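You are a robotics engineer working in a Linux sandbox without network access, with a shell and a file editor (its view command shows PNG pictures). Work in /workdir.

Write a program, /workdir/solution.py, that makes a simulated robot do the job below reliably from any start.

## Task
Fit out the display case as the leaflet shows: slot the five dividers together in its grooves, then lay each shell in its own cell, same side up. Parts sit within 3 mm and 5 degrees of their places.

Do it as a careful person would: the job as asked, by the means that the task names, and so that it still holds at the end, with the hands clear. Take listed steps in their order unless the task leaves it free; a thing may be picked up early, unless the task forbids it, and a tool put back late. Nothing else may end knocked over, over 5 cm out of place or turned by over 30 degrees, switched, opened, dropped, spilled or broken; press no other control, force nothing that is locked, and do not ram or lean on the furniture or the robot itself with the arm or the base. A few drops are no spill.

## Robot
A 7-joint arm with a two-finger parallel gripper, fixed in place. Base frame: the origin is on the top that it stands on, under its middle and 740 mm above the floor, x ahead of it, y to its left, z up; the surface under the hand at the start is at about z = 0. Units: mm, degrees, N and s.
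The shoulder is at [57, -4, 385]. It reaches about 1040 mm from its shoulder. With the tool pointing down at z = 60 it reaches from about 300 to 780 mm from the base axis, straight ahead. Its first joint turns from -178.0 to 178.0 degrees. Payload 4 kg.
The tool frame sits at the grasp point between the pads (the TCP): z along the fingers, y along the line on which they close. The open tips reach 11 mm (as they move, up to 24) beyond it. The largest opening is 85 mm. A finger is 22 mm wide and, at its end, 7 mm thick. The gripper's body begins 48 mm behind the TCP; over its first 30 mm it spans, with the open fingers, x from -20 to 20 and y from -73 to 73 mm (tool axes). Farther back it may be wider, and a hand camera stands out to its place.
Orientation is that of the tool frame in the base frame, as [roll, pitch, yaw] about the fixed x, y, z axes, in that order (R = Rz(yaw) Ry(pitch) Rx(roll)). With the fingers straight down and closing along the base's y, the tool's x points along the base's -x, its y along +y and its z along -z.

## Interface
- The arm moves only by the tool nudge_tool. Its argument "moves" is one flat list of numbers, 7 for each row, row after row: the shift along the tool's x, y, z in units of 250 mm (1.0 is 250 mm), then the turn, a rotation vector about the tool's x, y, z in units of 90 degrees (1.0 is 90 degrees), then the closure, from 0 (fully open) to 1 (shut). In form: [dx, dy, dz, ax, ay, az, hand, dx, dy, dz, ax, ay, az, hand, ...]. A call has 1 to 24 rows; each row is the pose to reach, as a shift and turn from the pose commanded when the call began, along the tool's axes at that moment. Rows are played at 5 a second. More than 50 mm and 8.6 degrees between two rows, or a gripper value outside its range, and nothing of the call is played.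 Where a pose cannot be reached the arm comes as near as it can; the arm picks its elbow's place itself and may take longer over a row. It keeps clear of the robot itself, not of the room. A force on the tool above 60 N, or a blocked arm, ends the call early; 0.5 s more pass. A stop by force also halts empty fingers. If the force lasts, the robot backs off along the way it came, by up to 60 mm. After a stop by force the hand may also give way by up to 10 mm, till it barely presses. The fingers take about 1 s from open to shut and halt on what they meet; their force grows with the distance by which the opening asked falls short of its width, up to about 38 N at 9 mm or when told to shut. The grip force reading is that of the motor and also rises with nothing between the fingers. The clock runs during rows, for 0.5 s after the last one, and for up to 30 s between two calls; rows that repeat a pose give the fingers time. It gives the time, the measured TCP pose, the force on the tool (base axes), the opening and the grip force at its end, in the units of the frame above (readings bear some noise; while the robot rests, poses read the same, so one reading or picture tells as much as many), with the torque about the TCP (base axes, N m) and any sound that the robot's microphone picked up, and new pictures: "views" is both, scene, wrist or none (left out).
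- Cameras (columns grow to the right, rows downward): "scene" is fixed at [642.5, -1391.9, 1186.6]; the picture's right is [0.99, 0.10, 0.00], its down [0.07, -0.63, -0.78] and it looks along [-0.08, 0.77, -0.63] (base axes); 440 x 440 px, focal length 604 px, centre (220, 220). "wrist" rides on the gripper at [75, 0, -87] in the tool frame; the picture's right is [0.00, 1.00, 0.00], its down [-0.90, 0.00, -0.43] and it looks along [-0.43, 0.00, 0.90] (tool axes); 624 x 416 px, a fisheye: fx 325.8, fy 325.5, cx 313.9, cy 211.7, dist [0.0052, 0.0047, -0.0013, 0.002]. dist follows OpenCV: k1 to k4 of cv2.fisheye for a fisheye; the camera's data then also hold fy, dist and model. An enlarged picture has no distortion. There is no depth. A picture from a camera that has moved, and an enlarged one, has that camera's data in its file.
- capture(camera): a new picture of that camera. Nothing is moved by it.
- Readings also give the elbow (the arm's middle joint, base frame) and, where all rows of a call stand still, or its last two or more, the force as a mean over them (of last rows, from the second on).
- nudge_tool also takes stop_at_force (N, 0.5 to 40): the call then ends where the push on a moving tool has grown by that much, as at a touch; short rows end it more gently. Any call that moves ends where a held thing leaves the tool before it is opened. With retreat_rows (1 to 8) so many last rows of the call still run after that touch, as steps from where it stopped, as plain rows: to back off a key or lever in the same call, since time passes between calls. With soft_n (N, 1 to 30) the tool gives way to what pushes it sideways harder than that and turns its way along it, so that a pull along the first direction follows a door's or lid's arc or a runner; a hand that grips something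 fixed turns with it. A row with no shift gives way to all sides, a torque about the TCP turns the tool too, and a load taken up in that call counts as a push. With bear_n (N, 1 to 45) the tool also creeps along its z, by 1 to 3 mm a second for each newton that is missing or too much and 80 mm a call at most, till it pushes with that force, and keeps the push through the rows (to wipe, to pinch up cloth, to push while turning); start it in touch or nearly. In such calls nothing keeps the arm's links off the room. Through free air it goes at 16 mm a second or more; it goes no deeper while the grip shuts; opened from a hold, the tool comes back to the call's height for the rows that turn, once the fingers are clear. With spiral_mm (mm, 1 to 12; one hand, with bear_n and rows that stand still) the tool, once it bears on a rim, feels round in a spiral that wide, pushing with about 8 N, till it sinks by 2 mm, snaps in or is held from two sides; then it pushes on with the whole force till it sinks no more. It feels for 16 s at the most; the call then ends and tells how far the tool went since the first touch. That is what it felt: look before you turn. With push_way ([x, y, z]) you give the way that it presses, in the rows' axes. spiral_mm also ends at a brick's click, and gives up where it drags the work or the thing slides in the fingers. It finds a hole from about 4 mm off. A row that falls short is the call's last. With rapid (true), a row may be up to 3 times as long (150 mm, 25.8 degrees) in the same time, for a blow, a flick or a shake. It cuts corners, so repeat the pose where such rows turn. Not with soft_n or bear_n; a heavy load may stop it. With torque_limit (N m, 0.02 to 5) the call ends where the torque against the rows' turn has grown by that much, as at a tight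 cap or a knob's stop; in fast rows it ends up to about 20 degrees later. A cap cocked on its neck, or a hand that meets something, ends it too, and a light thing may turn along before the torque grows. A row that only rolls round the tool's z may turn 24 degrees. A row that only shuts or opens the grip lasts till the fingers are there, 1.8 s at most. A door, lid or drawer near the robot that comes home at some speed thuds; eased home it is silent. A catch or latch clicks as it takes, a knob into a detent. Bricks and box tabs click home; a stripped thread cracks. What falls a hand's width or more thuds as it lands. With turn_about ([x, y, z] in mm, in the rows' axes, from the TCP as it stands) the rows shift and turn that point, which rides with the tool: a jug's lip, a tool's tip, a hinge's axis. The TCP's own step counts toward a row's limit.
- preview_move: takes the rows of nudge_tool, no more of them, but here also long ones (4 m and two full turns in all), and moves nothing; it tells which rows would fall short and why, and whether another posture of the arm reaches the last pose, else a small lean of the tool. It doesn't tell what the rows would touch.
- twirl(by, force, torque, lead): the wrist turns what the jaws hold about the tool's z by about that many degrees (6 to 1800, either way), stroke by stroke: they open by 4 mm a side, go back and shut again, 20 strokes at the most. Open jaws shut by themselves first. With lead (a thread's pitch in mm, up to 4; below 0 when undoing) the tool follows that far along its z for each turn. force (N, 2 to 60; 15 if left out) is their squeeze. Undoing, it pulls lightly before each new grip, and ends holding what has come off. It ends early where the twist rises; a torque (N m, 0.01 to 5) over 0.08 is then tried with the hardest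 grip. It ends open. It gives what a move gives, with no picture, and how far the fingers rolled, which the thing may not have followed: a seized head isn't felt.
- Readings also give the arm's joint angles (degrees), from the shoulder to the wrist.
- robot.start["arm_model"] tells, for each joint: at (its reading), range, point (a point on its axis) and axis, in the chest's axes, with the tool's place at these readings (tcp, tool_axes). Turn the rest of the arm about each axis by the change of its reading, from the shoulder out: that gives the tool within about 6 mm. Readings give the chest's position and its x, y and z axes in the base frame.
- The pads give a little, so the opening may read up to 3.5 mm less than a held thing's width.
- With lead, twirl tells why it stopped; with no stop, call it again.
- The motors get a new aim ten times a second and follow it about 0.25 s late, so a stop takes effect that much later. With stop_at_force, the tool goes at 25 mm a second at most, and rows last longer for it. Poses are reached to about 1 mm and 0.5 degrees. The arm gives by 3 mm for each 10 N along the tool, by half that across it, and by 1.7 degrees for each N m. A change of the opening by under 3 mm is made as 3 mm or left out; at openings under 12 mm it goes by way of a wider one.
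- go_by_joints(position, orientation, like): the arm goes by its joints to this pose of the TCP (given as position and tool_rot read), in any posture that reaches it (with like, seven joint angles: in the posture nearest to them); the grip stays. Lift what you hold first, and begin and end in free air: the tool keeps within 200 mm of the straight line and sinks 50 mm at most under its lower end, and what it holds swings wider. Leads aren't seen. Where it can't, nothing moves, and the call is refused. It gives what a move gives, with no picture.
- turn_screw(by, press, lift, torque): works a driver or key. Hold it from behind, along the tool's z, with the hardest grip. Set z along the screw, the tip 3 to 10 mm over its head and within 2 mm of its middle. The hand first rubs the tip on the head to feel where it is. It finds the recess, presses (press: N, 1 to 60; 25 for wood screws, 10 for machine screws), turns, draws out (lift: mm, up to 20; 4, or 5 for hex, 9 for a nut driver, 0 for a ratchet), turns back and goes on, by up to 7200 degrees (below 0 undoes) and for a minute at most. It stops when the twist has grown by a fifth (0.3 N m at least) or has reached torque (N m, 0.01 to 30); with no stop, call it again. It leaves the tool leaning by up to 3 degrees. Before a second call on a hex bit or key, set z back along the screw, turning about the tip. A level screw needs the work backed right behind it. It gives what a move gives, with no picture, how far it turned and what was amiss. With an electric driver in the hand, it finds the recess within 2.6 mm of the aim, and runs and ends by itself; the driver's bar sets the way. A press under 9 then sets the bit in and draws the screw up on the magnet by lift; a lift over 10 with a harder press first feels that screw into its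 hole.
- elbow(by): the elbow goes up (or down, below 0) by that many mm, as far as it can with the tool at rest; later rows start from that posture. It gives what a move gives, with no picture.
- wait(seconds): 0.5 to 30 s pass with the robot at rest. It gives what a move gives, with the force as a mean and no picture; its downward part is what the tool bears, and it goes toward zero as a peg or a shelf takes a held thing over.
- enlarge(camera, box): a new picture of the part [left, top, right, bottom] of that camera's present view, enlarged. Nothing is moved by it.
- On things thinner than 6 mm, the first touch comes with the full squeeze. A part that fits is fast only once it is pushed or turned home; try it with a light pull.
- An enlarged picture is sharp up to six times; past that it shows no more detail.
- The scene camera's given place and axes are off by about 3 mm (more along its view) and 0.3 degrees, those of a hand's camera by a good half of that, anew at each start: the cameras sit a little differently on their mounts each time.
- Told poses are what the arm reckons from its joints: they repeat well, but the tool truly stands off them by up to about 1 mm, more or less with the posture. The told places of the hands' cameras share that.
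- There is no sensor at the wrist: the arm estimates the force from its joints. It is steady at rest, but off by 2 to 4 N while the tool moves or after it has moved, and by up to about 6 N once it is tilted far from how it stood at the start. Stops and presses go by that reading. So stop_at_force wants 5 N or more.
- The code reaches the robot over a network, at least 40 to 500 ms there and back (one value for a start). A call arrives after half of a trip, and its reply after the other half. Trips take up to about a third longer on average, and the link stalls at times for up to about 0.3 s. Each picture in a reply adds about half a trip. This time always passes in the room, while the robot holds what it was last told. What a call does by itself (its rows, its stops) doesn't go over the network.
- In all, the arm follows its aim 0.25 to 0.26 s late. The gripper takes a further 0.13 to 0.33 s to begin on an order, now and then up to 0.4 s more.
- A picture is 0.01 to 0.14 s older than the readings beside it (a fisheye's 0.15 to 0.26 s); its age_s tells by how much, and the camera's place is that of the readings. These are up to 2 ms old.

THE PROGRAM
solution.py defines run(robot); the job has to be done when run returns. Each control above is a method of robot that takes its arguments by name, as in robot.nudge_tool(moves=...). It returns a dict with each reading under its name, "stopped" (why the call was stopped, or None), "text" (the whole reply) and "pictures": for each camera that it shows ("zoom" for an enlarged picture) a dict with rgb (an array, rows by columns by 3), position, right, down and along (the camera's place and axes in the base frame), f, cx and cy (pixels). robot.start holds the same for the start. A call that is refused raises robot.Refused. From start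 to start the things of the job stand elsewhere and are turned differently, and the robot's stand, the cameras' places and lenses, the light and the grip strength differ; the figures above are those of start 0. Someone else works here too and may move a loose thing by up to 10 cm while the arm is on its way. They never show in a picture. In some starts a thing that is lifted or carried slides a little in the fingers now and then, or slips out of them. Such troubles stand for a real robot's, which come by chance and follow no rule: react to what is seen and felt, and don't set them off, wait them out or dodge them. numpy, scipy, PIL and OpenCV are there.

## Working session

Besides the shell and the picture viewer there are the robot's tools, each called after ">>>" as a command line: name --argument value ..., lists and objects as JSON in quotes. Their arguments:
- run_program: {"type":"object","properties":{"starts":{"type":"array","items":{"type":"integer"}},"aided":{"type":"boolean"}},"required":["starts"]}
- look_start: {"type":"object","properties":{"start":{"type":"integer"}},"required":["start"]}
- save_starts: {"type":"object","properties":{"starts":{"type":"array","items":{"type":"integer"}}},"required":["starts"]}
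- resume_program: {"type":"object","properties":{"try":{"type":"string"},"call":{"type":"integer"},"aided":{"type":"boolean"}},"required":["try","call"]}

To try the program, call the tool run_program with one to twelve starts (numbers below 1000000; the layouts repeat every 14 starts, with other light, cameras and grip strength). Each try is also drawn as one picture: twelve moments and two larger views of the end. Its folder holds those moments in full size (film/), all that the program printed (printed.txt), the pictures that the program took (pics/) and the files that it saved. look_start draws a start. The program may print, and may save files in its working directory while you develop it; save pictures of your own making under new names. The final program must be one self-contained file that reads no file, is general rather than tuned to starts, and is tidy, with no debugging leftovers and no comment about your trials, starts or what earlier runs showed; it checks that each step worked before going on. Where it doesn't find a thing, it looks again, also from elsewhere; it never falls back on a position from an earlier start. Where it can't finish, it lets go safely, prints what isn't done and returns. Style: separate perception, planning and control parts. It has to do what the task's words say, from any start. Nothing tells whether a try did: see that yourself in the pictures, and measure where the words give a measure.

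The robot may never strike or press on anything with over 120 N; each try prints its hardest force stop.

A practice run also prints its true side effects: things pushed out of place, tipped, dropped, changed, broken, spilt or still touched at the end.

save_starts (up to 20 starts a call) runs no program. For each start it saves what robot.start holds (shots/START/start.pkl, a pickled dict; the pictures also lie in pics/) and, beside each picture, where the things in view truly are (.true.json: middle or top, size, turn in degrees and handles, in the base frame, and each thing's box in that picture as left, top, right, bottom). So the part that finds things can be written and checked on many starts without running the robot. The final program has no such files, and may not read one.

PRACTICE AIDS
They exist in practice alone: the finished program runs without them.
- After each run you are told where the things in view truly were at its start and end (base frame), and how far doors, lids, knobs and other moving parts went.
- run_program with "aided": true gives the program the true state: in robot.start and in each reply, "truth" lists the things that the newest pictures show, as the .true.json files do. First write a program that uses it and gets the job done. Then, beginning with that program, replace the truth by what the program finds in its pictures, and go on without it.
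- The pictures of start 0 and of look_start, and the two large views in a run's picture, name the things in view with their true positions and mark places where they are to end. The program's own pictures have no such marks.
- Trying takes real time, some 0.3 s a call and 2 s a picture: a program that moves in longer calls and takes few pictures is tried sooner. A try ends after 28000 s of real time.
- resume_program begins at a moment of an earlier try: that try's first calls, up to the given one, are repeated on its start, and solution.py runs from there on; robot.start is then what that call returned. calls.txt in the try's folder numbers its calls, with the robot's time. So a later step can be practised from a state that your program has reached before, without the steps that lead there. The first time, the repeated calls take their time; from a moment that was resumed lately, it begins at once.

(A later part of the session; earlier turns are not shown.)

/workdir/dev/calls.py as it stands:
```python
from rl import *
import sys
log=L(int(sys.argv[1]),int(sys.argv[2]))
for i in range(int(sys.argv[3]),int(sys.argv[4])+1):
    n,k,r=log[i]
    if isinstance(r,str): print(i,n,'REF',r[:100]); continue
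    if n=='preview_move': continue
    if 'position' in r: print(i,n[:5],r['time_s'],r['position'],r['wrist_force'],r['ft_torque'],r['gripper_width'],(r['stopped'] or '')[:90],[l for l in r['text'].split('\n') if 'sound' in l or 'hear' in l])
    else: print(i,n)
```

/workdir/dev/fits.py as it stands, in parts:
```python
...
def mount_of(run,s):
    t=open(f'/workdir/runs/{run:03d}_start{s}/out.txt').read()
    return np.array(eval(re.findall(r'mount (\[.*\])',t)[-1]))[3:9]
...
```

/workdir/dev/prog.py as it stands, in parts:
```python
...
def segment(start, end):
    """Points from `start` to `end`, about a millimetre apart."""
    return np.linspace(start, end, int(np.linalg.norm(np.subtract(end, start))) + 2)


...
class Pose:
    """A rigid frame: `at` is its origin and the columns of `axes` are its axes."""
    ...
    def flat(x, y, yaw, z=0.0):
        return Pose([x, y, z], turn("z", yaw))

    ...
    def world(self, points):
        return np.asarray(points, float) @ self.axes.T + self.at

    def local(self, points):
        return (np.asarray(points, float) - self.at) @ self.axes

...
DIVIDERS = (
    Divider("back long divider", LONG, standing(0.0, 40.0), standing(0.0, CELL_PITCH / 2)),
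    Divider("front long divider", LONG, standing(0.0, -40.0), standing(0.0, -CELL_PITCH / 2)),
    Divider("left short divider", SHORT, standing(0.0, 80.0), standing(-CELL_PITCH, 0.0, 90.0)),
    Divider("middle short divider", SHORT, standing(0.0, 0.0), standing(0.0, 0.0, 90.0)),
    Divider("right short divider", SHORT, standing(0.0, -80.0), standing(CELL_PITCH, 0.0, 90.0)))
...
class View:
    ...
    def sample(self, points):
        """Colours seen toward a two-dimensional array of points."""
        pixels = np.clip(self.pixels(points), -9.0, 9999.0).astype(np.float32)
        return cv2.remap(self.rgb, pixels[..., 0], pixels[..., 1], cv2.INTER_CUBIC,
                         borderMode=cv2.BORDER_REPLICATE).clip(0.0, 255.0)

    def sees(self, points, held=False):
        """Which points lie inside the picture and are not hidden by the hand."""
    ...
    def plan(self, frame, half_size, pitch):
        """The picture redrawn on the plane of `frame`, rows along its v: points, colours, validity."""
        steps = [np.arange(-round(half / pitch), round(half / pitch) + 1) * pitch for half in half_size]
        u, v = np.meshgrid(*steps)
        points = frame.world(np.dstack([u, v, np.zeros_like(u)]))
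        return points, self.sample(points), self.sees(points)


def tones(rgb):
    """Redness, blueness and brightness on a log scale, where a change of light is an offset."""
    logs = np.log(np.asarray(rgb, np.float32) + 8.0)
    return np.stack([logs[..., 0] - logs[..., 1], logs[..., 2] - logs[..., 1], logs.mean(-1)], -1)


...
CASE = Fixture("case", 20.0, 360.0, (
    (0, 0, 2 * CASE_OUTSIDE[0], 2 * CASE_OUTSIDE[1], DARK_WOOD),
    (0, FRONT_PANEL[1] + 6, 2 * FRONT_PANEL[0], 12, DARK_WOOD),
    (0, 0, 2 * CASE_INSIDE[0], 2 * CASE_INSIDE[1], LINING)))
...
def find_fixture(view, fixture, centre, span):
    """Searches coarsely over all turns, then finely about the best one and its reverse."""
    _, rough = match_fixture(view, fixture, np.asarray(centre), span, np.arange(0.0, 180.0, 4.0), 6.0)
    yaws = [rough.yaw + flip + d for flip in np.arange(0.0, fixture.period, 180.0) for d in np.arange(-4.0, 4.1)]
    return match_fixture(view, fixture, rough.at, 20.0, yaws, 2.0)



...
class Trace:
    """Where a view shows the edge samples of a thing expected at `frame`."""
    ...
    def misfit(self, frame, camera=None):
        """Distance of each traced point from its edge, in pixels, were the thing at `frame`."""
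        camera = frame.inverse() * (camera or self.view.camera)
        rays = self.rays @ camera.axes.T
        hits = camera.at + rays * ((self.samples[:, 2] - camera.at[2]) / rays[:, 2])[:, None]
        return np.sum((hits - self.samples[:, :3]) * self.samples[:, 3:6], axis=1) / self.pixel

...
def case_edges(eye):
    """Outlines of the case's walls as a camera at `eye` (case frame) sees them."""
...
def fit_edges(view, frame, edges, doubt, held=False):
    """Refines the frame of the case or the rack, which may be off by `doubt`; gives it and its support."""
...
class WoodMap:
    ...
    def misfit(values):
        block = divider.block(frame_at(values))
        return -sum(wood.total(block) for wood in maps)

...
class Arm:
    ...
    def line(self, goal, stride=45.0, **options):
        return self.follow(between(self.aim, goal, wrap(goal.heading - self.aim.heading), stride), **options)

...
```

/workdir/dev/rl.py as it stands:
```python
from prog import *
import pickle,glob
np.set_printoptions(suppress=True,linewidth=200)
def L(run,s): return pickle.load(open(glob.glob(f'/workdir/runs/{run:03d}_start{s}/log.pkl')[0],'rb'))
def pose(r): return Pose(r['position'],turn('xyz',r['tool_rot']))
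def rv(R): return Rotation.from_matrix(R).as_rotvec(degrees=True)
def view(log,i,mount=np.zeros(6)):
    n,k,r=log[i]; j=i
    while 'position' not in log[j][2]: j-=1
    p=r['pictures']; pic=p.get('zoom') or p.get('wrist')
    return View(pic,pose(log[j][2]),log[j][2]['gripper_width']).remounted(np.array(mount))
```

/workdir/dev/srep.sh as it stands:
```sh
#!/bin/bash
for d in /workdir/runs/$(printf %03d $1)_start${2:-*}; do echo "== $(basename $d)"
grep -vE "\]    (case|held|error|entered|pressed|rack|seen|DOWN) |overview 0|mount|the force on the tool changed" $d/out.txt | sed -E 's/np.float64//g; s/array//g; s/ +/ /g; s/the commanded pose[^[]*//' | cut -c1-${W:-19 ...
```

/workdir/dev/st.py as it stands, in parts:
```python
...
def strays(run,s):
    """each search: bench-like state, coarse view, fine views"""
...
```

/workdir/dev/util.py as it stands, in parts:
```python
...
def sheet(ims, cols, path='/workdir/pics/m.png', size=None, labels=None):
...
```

View /workdir/pics/m.png

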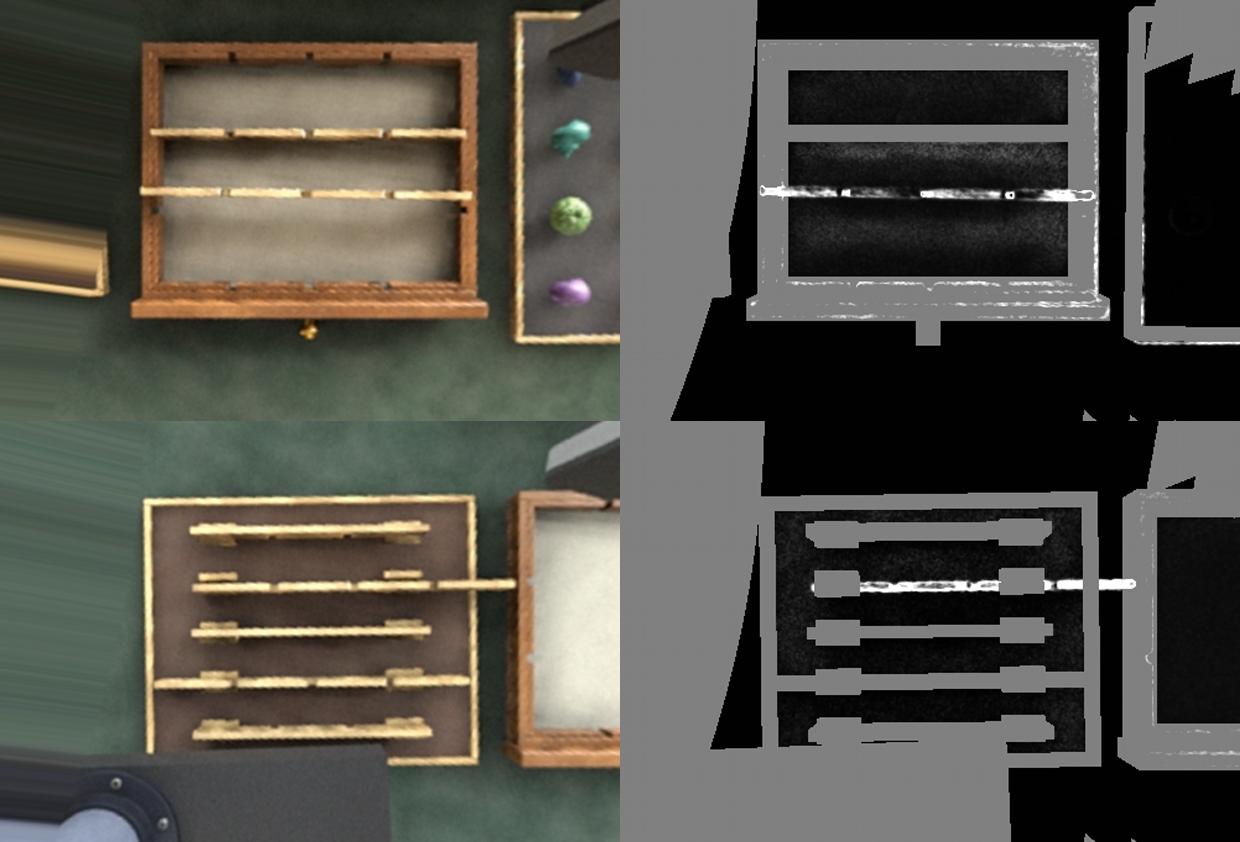

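```bash
cd /workdir/dev; cat > t_wood2.py <<'E'
from st import *
def q(v,P,felt):
    P=P[v.sees(P)]
    if len(P)<10: return None
    c=v.sample(P[None])[0]; t=tones(c)-felt
    return f'{np.median(c,0).round()} r{np.percentile(t[:,0],[10,50,90]).round(2)} b{np.percentile(t[:,1],[10,50,90]).round(2)} l{np.median(t[:,2]):.2f}'
for run,s in ((23,301),(23,307),(23,303)):
    S=strays(run,s); o=[o for o in S if o['d'] is DIVIDERS[1]][0]; v=o['view']; c=o['case']; print(s,o['felt'].round(2))
    print('  top ',q(v,c.world(segment((-110,30.5,30),(110,30.5,30))),o['felt']))
    t=min(o['truth'],key=lambda t:np.linalg.norm(np.array(t['centre'][:2])-o['centre'][:2])); f=Pose.flat(*t['centre'][:2],t['yaw'],t['foot_top_z'][1])
    print('  stray',t['tilt'],q(v,f.world(segment((-110,0,0),(110,0,0))),o['felt']))
    print('  lin ',q(v,c.world(segment((-100,60,8),(100,60,8))),o['felt']))
    print('  lin2',q(v,c.world(segment((-100,23,8),(100,23,8))),o['felt']))
    print('  wall',q(v,c.world(segment((-100,-106,39),(100,-106,39))),o['felt']))
E
python3 t_wood2.py; W=150 N=200 ./srep.sh 23 303 | sed -n 17,62p
```

```text
301 [-0.09 -0.16  4.22]
  top  [231. 198. 146.] r[0.19 0.24 0.27] b[-0.15 -0.13 -0.09] l1.06
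  stray 0 [254. 223. 165.] r[0.12 0.2  0.27] b[-0.17 -0.13 -0.06] l1.16
  lin  [155. 143. 121.] r[0.16 0.17 0.18] b[-0.    0.01  0.02] l0.77
  lin2 [60. 50. 36.] r[0.22 0.26 0.29] b[-0.16 -0.11 -0.06] l-0.21
  wall [180. 120.  73.] r[0.45 0.48 0.51] b[-0.34 -0.3  -0.27] l0.60
307 [-0.16 -0.11  4.6 ]
  top  [255. 245. 190.] r[0.17 0.2  0.26] b[-0.15 -0.13 -0.11] l0.87
  stray 0 [255. 253. 197.] r[0.16 0.17 0.24] b[-0.17 -0.13 -0.07] l0.89
  lin  [210. 207. 189.] r[0.17 0.18 0.18] b[0.01 0.02 0.02] l0.75
  lin2 [109. 104.  90.] r[0.2  0.21 0.22] b[-0.04 -0.03 -0.01] l0.09
  wall [184. 133.  91.] r[0.45 0.47 0.49] b[-0.29 -0.25 -0.21] l0.34
303 [-0.17 -0.1   4.37]
  top  [234. 215. 167.] r[0.21 0.24 0.28] b[-0.16 -0.14 -0.07] l0.98
  stray 4 [242. 230. 186.] r[0.17 0.22 0.27] b[-0.16 -0.11 -0.01] l1.05
  lin  [160. 156. 140.] r[0.19 0.19 0.2 ] b[-0.03 -0.01  0.  ] l0.70
  lin2 [62. 54. 40.] r[0.26 0.29 0.31] b[-0.18 -0.14 -0.08] l-0.30
  wall [173. 125.  81.] r[0.46 0.48 0.5 ] b[-0.32 -0.3  -0.27] l0.49
[139 199s] DIVIDER front long divider (-35.0, 15.0) [0. 0. 0.]
[150 215s] DROP row 4 of 7 [435.5 -60.3 121.1]
[150 215s] front long divider: the arm stopped on its way
[160 228s] bar [455. -82. 110.] (([463., -50., 15.]), -48)
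[169 235s] stray [ 9. -1.3 10.1 0.2 4.8 7. ] [6.8, 0.1, 3.1] 5760
[169 235s] TRUE [467.0, -55.0, 29.0] -48.0 4 [8.0, 49.0]
[169 235s] STRAY [468. -57.6 25.1] -47.8 [-0.08 0.12 0.99]
[173 241s] stray grip [ 2. 3. 11.] 23.6
[177 251s] stray gripped 4.8 [ 1.6 -0.5 0.1] [-0.2 -0.2 -0.2]
[186 263s] rested [-0.1 -0.2 -3.4] [-0.6 0.8 0.8]
[194 276s] DIVIDER front long divider (-35.0, 15.0) [0. 0. 0.]
[219 306s] seated 1.0 [0. 0.17 0.18]
[224 311s] DIVIDER left short divider (-5.0, 12.0) [0. 0. 0.]
[235 330s] DROP row 11 of 47 [471.6 -54.8 120.9]
[235 330s] left short divider: the arm stopped on its way
[245 342s] bar [472. -56. 111.] (([481., -57., 15.]), -44)
[254 350s] stray [ 1. 0.2 -3.3 0.4 0.6 -98.2] [17.2, 16.8, 16.3] 3150
[254 350s] notches [ 0. 312.] 0
[254 350s] TRUE [481.0, -56.0, 11.0] -43.0 90 [8.0, 13.0]
[254 350s] STRAY [481.9 -57.4 11.7] -43.1 [-0.01 0.99 0.14]
[258 356s] stray grip [-59. 18. -8.] 26.0
[263 368s] stray gripped 22.1 [-1.9 0.1 0.2] [ 0.5 -0.4 2.8]
[266 371s] panel 1 0.0
[273 378s] rested [0.6 0.1 2.3] [0.2 0.5 1.9]
[280 396s] side gripped 4.8 [-1.9 0.9 0.3] [-98.2 107.6 -77.8 85.6 42.9 49.9 173.5]
[289 409s] rested [-0.3 0.1 5.1] [ 0.3 -1.4 1.5]
[296 417s] DIVIDER left short divider (-5.0, 12.0) [0. 0. 0.]
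[321 454s] seated 1.0 [0. 0.21 0.12]
[324 466s] parked [-17.3 17.8 -5.5 102.2 1.9 60.3 53.8]
[328 472s] DIVIDER middle short divider (-5.0, 20.0) [0. 0. 0.]
[341 497s] DROP row 10 of 20 [480.7 -59.6 121.1]
[341 497s] middle short divider: the arm stopped on its way
[351 512s] bar [480. -60. 110.] (([489., -45., 15.]), -84)
[360 520s] stray [ 5.6 -0.5 14.5 -0.7 6.1 61.1] [2.3, 8.1, 9.2] 4500
[360 520s] notches [ 17. 138.] 1
[360 520s] TRUE [491.0, -51.0, 33.0] 98.0 90 [30.0, 35.0]
[360 520s] STRAY [489.2 -52.1 29.4] -84.7 [-0.11 -0.87 -0.48]
[364 524s] stray grip [-25. -12. -18.] 37.7
[368 534s] stray gripped 22.1 [-0.1 -0.1 0.9] [ 0.4 0.4 -0.3]
[371 537s] panel 1 0.0
[381 552s] rested [-0.1 0.6 2.7] [ 0. 0.2 -0.6]
[388 570s] side gripped 4.8 [-1.5 -1.2 0.1] [-98. 107.2 -77.4 85.2 42. 50. 174.2]
[397 583s] rested [ 0.1 -0. 4.1] [-0.7 -0.8 0. ]
[404 590s] DIVIDER middle short divider (-5.0, 12.0) [0. 0. 0.]
[425 622s] middle short divider: it didn't go into its grooves
[431 640s] parked [-18.5 17.6 -6.9 102.4 2.2 60.1 52.2]
```

```bash
cd /workdir; awk -F'[][ ]' '$2>=296 && $2<=440' runs/023_start303/out.txt | grep -E "DIVIDER|seen|held|entered|DOWN|STOP|seated|short divider:|case " | sed -E 's/ +/ /g; s/the commanded pose[^[]*//; s/the force on the tool changed by as much as was asked//' | cut -c1-150 | grep -vE "^\[3[3-9][0-9]" | head -50; cd dev; cat > v6.py <<'E'
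from fits import *
log=L(23,303)
ims=[log[i][2]['pictures']['wrist']['rgb'] for i in range(400,426) if log[i][0]=='capture']
sheet([ims[0],ims[-1]],2)
E
python3 v6.py
```

```text
[296 417s] DIVIDER left short divider (-5.0, 12.0) [0. 0. 0.]
[300 421s] seen [-0. 0.3 0. ] 1.0 [-44.4 49.2 -12.1 115.5 14. 28.6 155. ]
[308 439s] case [-0.55 -0.08] 0.18 0.88
[308 439s] held [0. 0.24 0. ] 0.88 -0.38967423141002655
[314 446s] case [0.23 0.15] -0.09 0.89
[314 446s] held [ 0. -0.19 0. ] 1.0 0.2337144874036312
[317 448s] case [-0.15 -0.23] -0.0 0.87
[317 448s] held [ 0. 0.11 -0. ] 1.0 -0.3244389519095421
[317 448s] entered [-0.32 0.11 -0. ] [0.3 0.9 2.9]
[318 451s] STOP stopped in row 6: ; [437. -16. 40.2] [437.2 -15.8 32.2] [ 39. 66.9 55.8 112. -61.9 49.3 -85.8]
[318 451s] DOWN 0.0 [0.15 0.01 0.16] [0. 0.5 1.8] [ 39. 66.9 55.8 112. -61.9 49.3 -85.8]
[321 454s] seated 1.0 [0. 0.21 0.12]
[328 472s] DIVIDER middle short divider (-5.0, 20.0) [0. 0. 0.]
[404 590s] DIVIDER middle short divider (-5.0, 12.0) [0. 0. 0.]
[408 594s] seen [-0. 0.7 0. ] 1.0 [-48.2 49.9 -17.3 115.9 21.5 29.1 146.6]
[416 612s] case [-0.74 0.02] 0.23 0.92
[416 612s] held [ 0. 0.26 -0. ] 0.91 2.0934085324406624
[419 615s] case [-0.25 0.05] -0.06 0.94
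[419 615s] held [0. 0.01 0. ] 0.85 -0.01926737278699875
[422 617s] case [ 0.05 -0.02] -0.03 0.92
[422 617s] held [ 0. -0.07 0. ] 1.0 -0.20204409584403038
[422 617s] entered [-0.2 -0.07 -0. ] [-1.6 1.1 8.9]
[423 619s] STOP stopped in row 5: ; [476.4 -63.3 53.2] [476.3 -63.1 32.8] [ 30.6 65.9 55.1 104.4 -55.6 51.2 -88.3]
[424 621s] STOP stopped in row 4: ; [476.4 -63.5 52.9] [476.3 -63.1 32.8] [ 30.4 65.7 54.8 104.5 -55.5 50.9 -88.2]
[424 621s] DOWN 12.1 [0.44 0.66 0.26] [-0.5 -1.1 0.3] [ 30.4 65.7 54.8 104.5 -55.5 50.9 -88.2]
[425 622s] middle short divider: it didn't go into its grooves
[435 646s] case [ 0.92 -0.29] 0.02 0.82
[437 650s] STOP stopped in row 6: ; [ 339.3 -183.7 32.4] [ 337.9 -183.1 26.8] [-44. 53.2 -11.4 115.6 16.2 24.6 152.4]
```

View /workdir/pics/m.png

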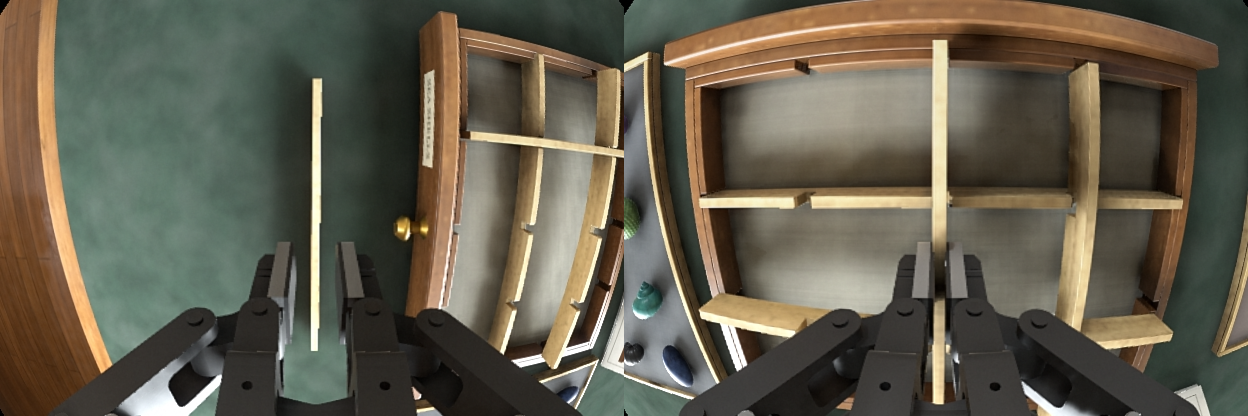

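```bash
cd /workdir/dev; python3 calls.py 23 303 417 426 | cut -c1-130; grep -E "^\[(31[0-9]|41[0-9]|42[0-4]) " ../runs/023_start303/out.txt | grep error; grep -hE "entered|DOWN" ../runs/02[03]_start30[35]/out.txt | sed -E 's/ +/ /g' | cut -d']' -f2-3 | tr '\n' ' ' | sed 's/entered/\n/g'; cat > v6.py <<'E'
from fits import *
log=L(23,303); M=mount_of(23,303); ims=[]
for i in (419,422):
    v=view(log,i,M); case,s=fit_edges(v,Pose.flat(466,-72,-47.5),case_edges,3,True); print(case.at,case.yaw,s)
    c=v.plan(case*Pose([0,-45,30]),(130,55),0.22)[1][::-1].copy()
    for u in (-61,0,61):
        for d in (-2.5,2.5): x=int(round((u+d)/0.22+591)); cv2.line(c,(x,150),(x,165),(255,0,0)); cv2.line(c,(x,205),(x,220),(255,0,0))
    ims.append(c[100:])
sheet(ims,1)
E
python3 v6.py
```

```text
417 nudge 613.3 [476.1, -62.9, 80.6] [-0.2, 0.3, 0.1] [-0.15, 0.03, -0.09] 4.8  []
418 nudge 614.6 [476.0, -63.0, 68.3] [-1.7, -0.5, 6.1] [0.04, -0.21, -0.15] 4.8  []
419 capture
420 nudge 616.3 [477.3, -62.8, 57.7] [-1.7, 1.1, 9.0] [-0.15, -0.16, -0.08] 4.8  []
421 nudge 617.2 [477.4, -62.8, 57.6] [-1.6, 1.1, 8.9] [-0.14, -0.16, -0.1] 4.8  []
422 capture
423 nudge 619.4 [476.4, -63.3, 53.2] [-0.3, 0.4, 1.6] [-0.19, 0.16, -0.14] 5.3 stopped in row 5: the force on the tool changed by 
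424 nudge 621.0 [476.4, -63.5, 52.9] [-0.5, -1.1, 0.3] [-0.1, 0.18, -0.13] 5.3 stopped in row 4: the force on the tool changed by 
425 nudge 622.3 [476.5, -62.7, 75.6] [1.0, -1.0, -3.1] [-0.11, 0.24, -0.24] 4.8  []
426 nudge 623.5 [476.2, -62.8, 110.2] [-0.3, -0.1, -1.9] [-0.14, 0.12, -0.17] 5.3  []
[314 446s]    error 0.03 0.16 0.13
[419 615s]    error 0.23 0.01 0.07
 
 [ 0.49 -0.01 0. ] [-0.3 -1.4 0.7  DOWN -0.0 [0.07 0.35 0.48] [-0.9 0.5 0.8  
 [-0.24 -0.13 0. ] [ 1.2 -0.8 0.5  DOWN -0.1 [0.2 0.58 0.13] [-0.9 -0.6 1.3  
 [-0.15 -0.31 -0. ] [0.4 0.1 3.   DOWN 0.2 [0.36 0.04 0.04] [1. 0.5 0.6  
 [-0.11 -0.02 0. ] [-1.1 1.1 0.9  DOWN 0.1 [0.32 0.11 0.51] [-0.1 -0.9 0.4  
 [-0.62 -0.36 -0. ] [0.8 0.6 1.6  DOWN 0.2 [0.4 0.36 0.03] [1.2 0.8 2.   
 [ 0.08 -0.01 -0. ] [-0.1 1.4 -0.1  DOWN 0.4 [0.17 0.33 0.21] [1.7 0.1 1.   
 [-0.16 -0.08 0. ] [-0.7 2.4 0.7  DOWN 0.1 [0.29 0.2 0.12] [ 1. 0.5 -0.5  
 [-0.22 0.03 0. ] [0.7 0.6 2.4  DOWN -0.7 [0.14 0.33 0.16] [1.5 0.7 0.6  
 [ 0.13 -0.15 -0. ] [1.2 1.3 1.1  DOWN -0.1 [0.22 0.39 0.05] [-0.2 1.9 1.2  
 [-0.54 -0.12 -0. ] [-0.5 2.9 2.4  DOWN -0.4 [0.74 0.76 0.07] [-0.3 2.5 17.   
 [ 0.19 -0.09 -0. ] [ 2. -0.2 1.1  DOWN -0.2 [0.76 0.11 0.02] [-1. 0.9 2.8  
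 [ 0.43 -0.24 -0. ] [ 0.7 -0.9 0.   DOWN -0.2 [0.33 0.02 0.19] [ 0.1 -1.3 0.5  
 [-0.32 0.11 -0. ] [0.3 0.9 2.9  DOWN 0.0 [0.15 0.01 0.16] [0. 0.5 1.8  
 [-0.2 -0.07 -0. ] [-1.6 1.1 8.9  DOWN 12.1 [0.44 0.66 0.26] [-0.5 -1.1 0.3 [464.86590386 -72.58754443   0.        ] -48.33893486050025 0.864
[464.607827   -72.88863692   0.        ] -48.38745809754904 0.8666666666666667
```

View /workdir/pics/m.png

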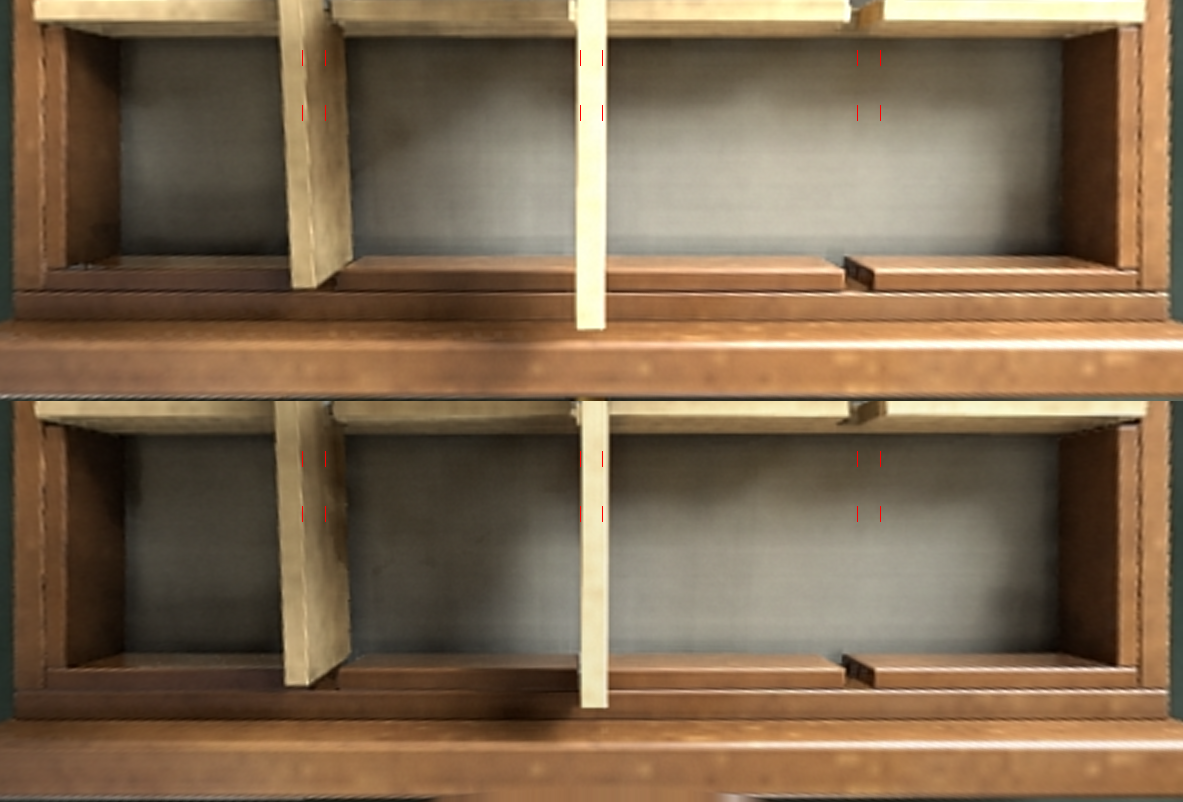

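```bash
cd /workdir/dev; cat > tz.py <<'E'
from rl import *
import sys
log=L(int(sys.argv[1]),int(sys.argv[2])); last=None
for i in range(int(sys.argv[3]),int(sys.argv[4])+1):
    n,k,r=log[i]
    if isinstance(r,dict) and r.get('truth'):
        s=[(t['name'][0],*np.round(t['centre'][:2]).astype(int).tolist(),*[int(z) for z in t['foot_top_z']]) for t in r['truth'] if 'divider' in t['name'] and t['centre'][0]>330]
        if s!=last: print(i,s)
        last=s
E
python3 tz.py 23 303 314 422; python3 calls.py 23 303 318 326 | cut -c1-120;  python3 calls.py 23 303 364 374 | cut -c1-120
```

```text
314 [('l', 455, -81, 8, 30), ('l', 500, -40, 8, 30), ('s', 436, -16, 32, 55)]
315 [('l', 454, -81, 8, 30), ('l', 500, -40, 8, 30), ('s', 436, -16, 21, 43)]
318 [('l', 454, -82, 8, 30), ('l', 500, -40, 8, 30), ('s', 436, -16, 8, 30)]
338 [('l', 454, -82, 8, 30), ('l', 500, -40, 8, 30), ('s', 477, -62, 57, 141), ('s', 436, -16, 8, 30)]
339 [('l', 454, -82, 8, 30), ('l', 500, -40, 8, 30), ('s', 476, -61, 57, 141), ('s', 436, -16, 8, 30)]
340 [('l', 454, -82, 8, 30), ('l', 500, -40, 8, 30), ('s', 491, -51, 30, 35), ('s', 436, -16, 8, 30)]
368 [('l', 454, -82, 8, 30), ('l', 500, -40, 8, 30), ('s', 490, -51, 30, 35), ('s', 436, -16, 8, 30)]
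369 [('l', 454, -82, 8, 30), ('l', 499, -41, 26, 48), ('s', 489, -51, 58, 63), ('s', 438, -14, 13, 54)]
370 [('l', 454, -82, 8, 30), ('l', 499, -41, 26, 48), ('s', 489, -51, 111, 116), ('s', 438, -14, 13, 54)]
371 [('l', 454, -82, 8, 30), ('l', 499, -41, 26, 48), ('s', 489, -51, 110, 115), ('s', 438, -14, 13, 54)]
373 [('l', 454, -82, 8, 30), ('l', 499, -41, 26, 48), ('s', 489, -51, 154, 159), ('s', 438, -14, 13, 54)]
375 [('l', 454, -82, 8, 30), ('l', 499, -41, 26, 48), ('s', 417, -83, 196, 222), ('s', 438, -14, 13, 54)]
377 [('l', 454, -82, 8, 30), ('l', 499, -41, 26, 48), ('s', 457, -196, 86, 111), ('s', 438, -14, 13, 54)]
379 [('l', 454, -82, 8, 30), ('l', 499, -41, 26, 48), ('s', 457, -196, 47, 72), ('s', 438, -14, 13, 54)]
380 [('l', 454, -82, 8, 30), ('l', 499, -41, 26, 48), ('s', 457, -195, 36, 59), ('s', 438, -14, 13, 54)]
382 [('l', 454, -82, 8, 30), ('l', 499, -41, 26, 48), ('s', 457, -196, 40, 45), ('s', 438, -14, 13, 54)]
388 [('l', 454, -82, 8, 30), ('l', 499, -41, 26, 48), ('s', 459, -194, 37, 52), ('s', 438, -14, 13, 54)]
389 [('l', 454, -82, 8, 30), ('l', 498, -41, 26, 48), ('s', 460, -194, 67, 82), ('s', 438, -14, 13, 54)]
390 [('l', 454, -82, 8, 30), ('l', 498, -41, 26, 48), ('s', 446, -207, 122, 145), ('s', 438, -14, 13, 54)]
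391 [('l', 454, -82, 8, 30), ('l', 498, -41, 26, 48), ('s', 446, -206, 121, 145), ('s', 438, -14, 13, 54)]
392 [('l', 454, -82, 8, 30), ('l', 498, -41, 26, 48), ('s', 446, -205, 121, 145), ('s', 438, -14, 13, 54)]
393 [('l', 454, -82, 8, 30), ('l', 498, -41, 26, 48), ('s', 340, -185, 78, 101), ('s', 438, -14, 13, 54)]
395 [('l', 454, -82, 8, 30), ('l', 498, -41, 26, 48), ('s', 340, -185, 11, 34), ('s', 438, -14, 13, 54)]
396 [('l', 454, -82, 8, 30), ('l', 498, -41, 26, 48), ('s', 340, -185, 0, 23), ('s', 438, -14, 13, 54)]
398 [('l', 454, -82, 8, 30), ('l', 498, -41, 26, 48), ('s', 341, -184, 0, 22), ('s', 438, -14, 13, 54)]
412 [('l', 454, -82, 8, 30), ('l', 498, -41, 26, 48), ('s', 341, -184, 28, 50), ('s', 438, -14, 13, 54)]
413 [('l', 454, -82, 8, 30), ('l', 498, -41, 26, 48), ('s', 341, -185, 80, 102), ('s', 438, -14, 13, 54)]
414 [('l', 454, -82, 8, 30), ('l', 498, -41, 26, 48), ('s', 473, -59, 70, 130), ('s', 438, -14, 13, 54)]
415 [('l', 454, -82, 8, 30), ('l', 498, -41, 26, 48), ('s', 479, -61, 87, 109), ('s', 438, -14, 13, 54)]
417 [('l', 454, -82, 8, 30), ('l', 498, -41, 26, 48), ('s', 477, -62, 48, 70), ('s', 438, -14, 13, 54)]
418 [('l', 454, -82, 8, 30), ('l', 499, -42, 26, 48), ('s', 477, -62, 35, 58), ('s', 438, -14, 13, 54)]
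420 [('l', 455, -81, 8, 30), ('l', 501, -41, 26, 48), ('s', 478, -62, 23, 48), ('s', 439, -14, 15, 53)]
318 nudge 450.8 [437.0, -16.0, 40.2] [0.0, 0.5, 1.8] [-0.29, 0.29, -0.14] 4.8 stopped in row 6: the force on the tool ch
319 nudge 452.6 [437.0, -15.9, 40.2] [0.8, 0.3, -0.5] [-0.15, 0.13, -0.12] 14.7  []
320 nudge 454.3 [436.8, -15.8, 120.3] [0.1, -0.6, -2.0] [-0.08, 0.16, -0.07] 14.7  []
321 capture
323 nudge 457.3 [436.8, -16.1, 320.6] [0.6, -1.2, -0.5] [-0.01, 0.15, -0.16] 14.7  []
324 go_by 465.9 [448.8, -88.5, 319.8] [-2.0, -0.7, -1.7] [-0.02, -0.16, -0.11] 14.7  []
325 nudge 469.2 [433.9, -102.1, 149.9] [0.5, 0.0, -1.3] [-0.14, 0.11, -0.11] 14.7  []
326 elbow 470.5 [434.2, -102.1, 150.2] [0.6, -0.5, -2.2] [-0.08, 0.12, -0.2] 14.7  []
365 nudge 526.3 [433.7, -101.8, 150.0] [-1.2, -0.4, -2.4] [-0.04, -0.23, -0.08] 37.5  []
366 nudge 529.2 [487.3, -28.6, 74.3] [-0.3, -1.4, 2.1] [0.03, -0.02, -0.02] 37.5  []
367 nudge 531.4 [487.0, -28.8, 46.0] [-0.4, 0.5, 0.2] [-0.29, -0.12, -0.04] 37.5  []
368 nudge 533.5 [487.4, -28.5, 46.0] [-0.1, -0.1, 0.9] [-0.25, -0.22, 0.41] 22.1  []
369 nudge 535.0 [487.2, -28.5, 74.5] [-0.4, -1.4, -1.4] [0.13, -0.08, -0.21] 21.6  []
370 nudge 536.6 [487.5, -28.7, 126.8] [0.0, -1.1, -3.2] [0.11, 0.04, -0.16] 21.6  []
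372 elbow 537.8 [487.2, -28.6, 126.4] [0.0, -1.1, -3.2] [0.12, 0.04, -0.16] 21.6  []
373 nudge 539.0 [487.2, -28.8, 170.5] [-0.6, -1.1, -1.4] [0.05, 0.04, -0.14] 21.6  []
```

```bash
cd /workdir/dev; cat > t_ov2.py <<'E'
from fits import *
def parts(v,case):
    S=case_edges(case.local(v.camera.at)); tr=Trace(v,case,S,3.0); e=tr.misfit(case); out=[]
    key=lambda S: [f"{'uv'[int(abs(s[4])>.5)]}{s[int(abs(s[4])>.5)]:.0f}" for s in S]
    k=np.array(key(tr.samples)); k0=np.array(key(tr.sought))
    for n in sorted(set(k0)): out.append(f'{n}:{np.median(e[k==n]) if (k==n).any() else 9:.1f}({(k==n).sum()}/{(k0==n).sum()})')
    return ' '.join(out)
ims=[]
for run,s,i,t in ((23,305,6,(467,-87,-42)),(20,305,None,(467,-87,-42))):
    log=L(run,s)
    if i is None: i=[j for j,(n,k,r) in enumerate(log) if n=='capture' and k['camera']=='wrist'][0]
    v=view(log,i); sc,c=find_fixture(v,CASE,[*t[:2],0],160); print(sc,c.at,c.yaw); f,sup=fit_edges(v,c,case_edges,4.0); print(f.at,f.yaw,sup); print(parts(v,f))
    ims.append(v.plan(f*Pose([0,0,25.7]),(150,130),0.5)[1][::-1])
sheet(ims,2)
E
python3 t_ov2.py; grep -h "overview 0" ../runs/0{19,20,22,23}_start*/out.txt | awk '{print $5}' | sort | uniq -c | tr '\n' ' '
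```

```text
0.8201200366020203 [478.58020652 -70.52404687   0.        ] -41.99999999999999
[478.22467481 -70.13523562   0.        ] -41.89384031154153 0.48188405797101447
u-120:-0.4(25/27) u-131:-0.1(32/32) u120:9.0(0/27) u131:2.0(32/32) v-112:0.1(42/42) v-89:0.1(35/37) v101:1.6(42/42) v89:-1.9(4/37)
0.8179528117179871 [478.58020652 -70.52404687   0.        ] -41.99999999999999
[477.93822941 -70.36809917   0.        ] -41.72148899937955 0.5144927536231884
u-120:-0.2(26/27) u-131:-0.1(32/32) u120:9.0(0/27) u131:1.9(32/32) v-112:0.1(42/42) v-89:0.2(36/37) v101:1.5(42/42) v89:-1.9(6/37)
      1 0.51       1 0.66       1 0.67       1 0.69       1 0.7       8 0.72       2 0.73      15 0.74      16 0.75       4 0.76       1 0.79       3 0.8       1 0.82       4 0.84       4 0.86       5 0.87 
```

View /workdir/pics/m.png

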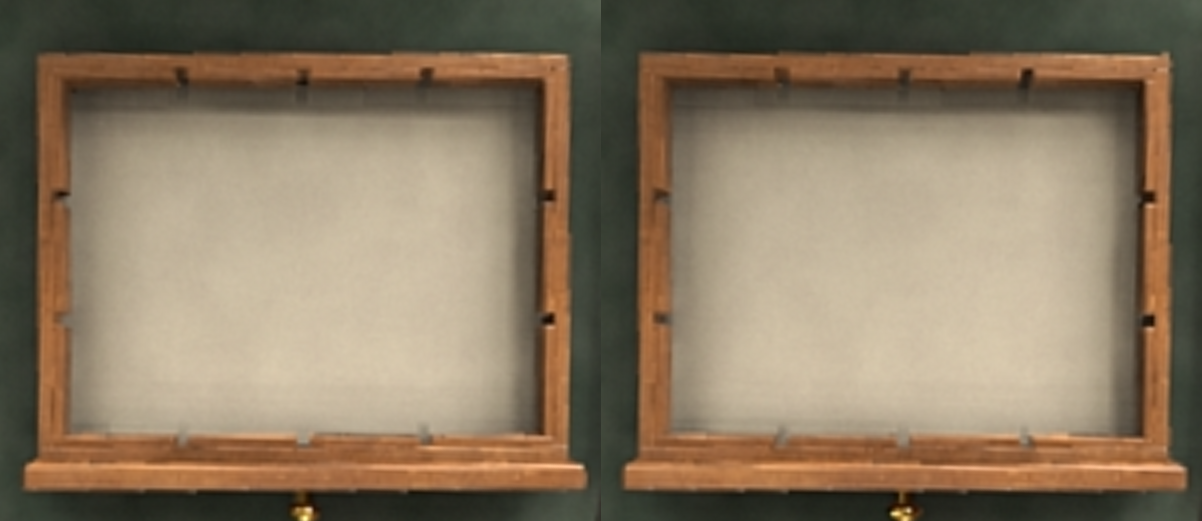

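```bash
cd /workdir; ls; ls dev dev/src; wc -l dev/src/*.py; cat dev/src/10_head.py dev/src/11_blocks.py
```

```text
dev
pics
runs
shots
solution.py
src
start0
dev:
base.py
build.py
calls.py
col.py
drift.py
drop.py
ed.py
fing.py
fits.py
grips.py
harness.py
leaf.npy
leaf.py
mktable.py
mktable2.py
out14.pkl
out7.pkl
outl.py
outl2.py
prog.py
rep.sh
rl.py
shd.py
shl.py
src_018
src_020
srep.sh
st.py
t_acc.py
t_back.py
t_back2.py
t_coarse.py
t_cue.py
t_end.py
t_leaf.py
t_ov.py
t_ov2.py
t_peri.py
t_peri2.py
t_peri3.py
t_pl.py
t_rack.py
t_rack2.py
t_shell.py
t_txt.py
t_v.py
t_wood.py
t_wood2.py
table.txt
tz.py
util.py
v1.py
v2.py
v3.py
v4.py
v5.py
v6.py
x1.py
x2.py
x3.py
y1.pyls: cannot access 'dev/src': No such file or directory
wc: 'dev/src/*.py': No such file or directory
cat: dev/src/10_head.py: No such file or directory
cat: dev/src/11_blocks.py: No such file or directory
```

```bash
cd /workdir; cat dev/src/12_shells.py | cut -c1-200; cat dev/src/20_view.py dev/src/22_coarse.py
```

```text
cat: dev/src/12_shells.py: No such file or directory
cat: dev/src/20_view.py: No such file or directory
cat: dev/src/22_coarse.py: No such file or directory
```

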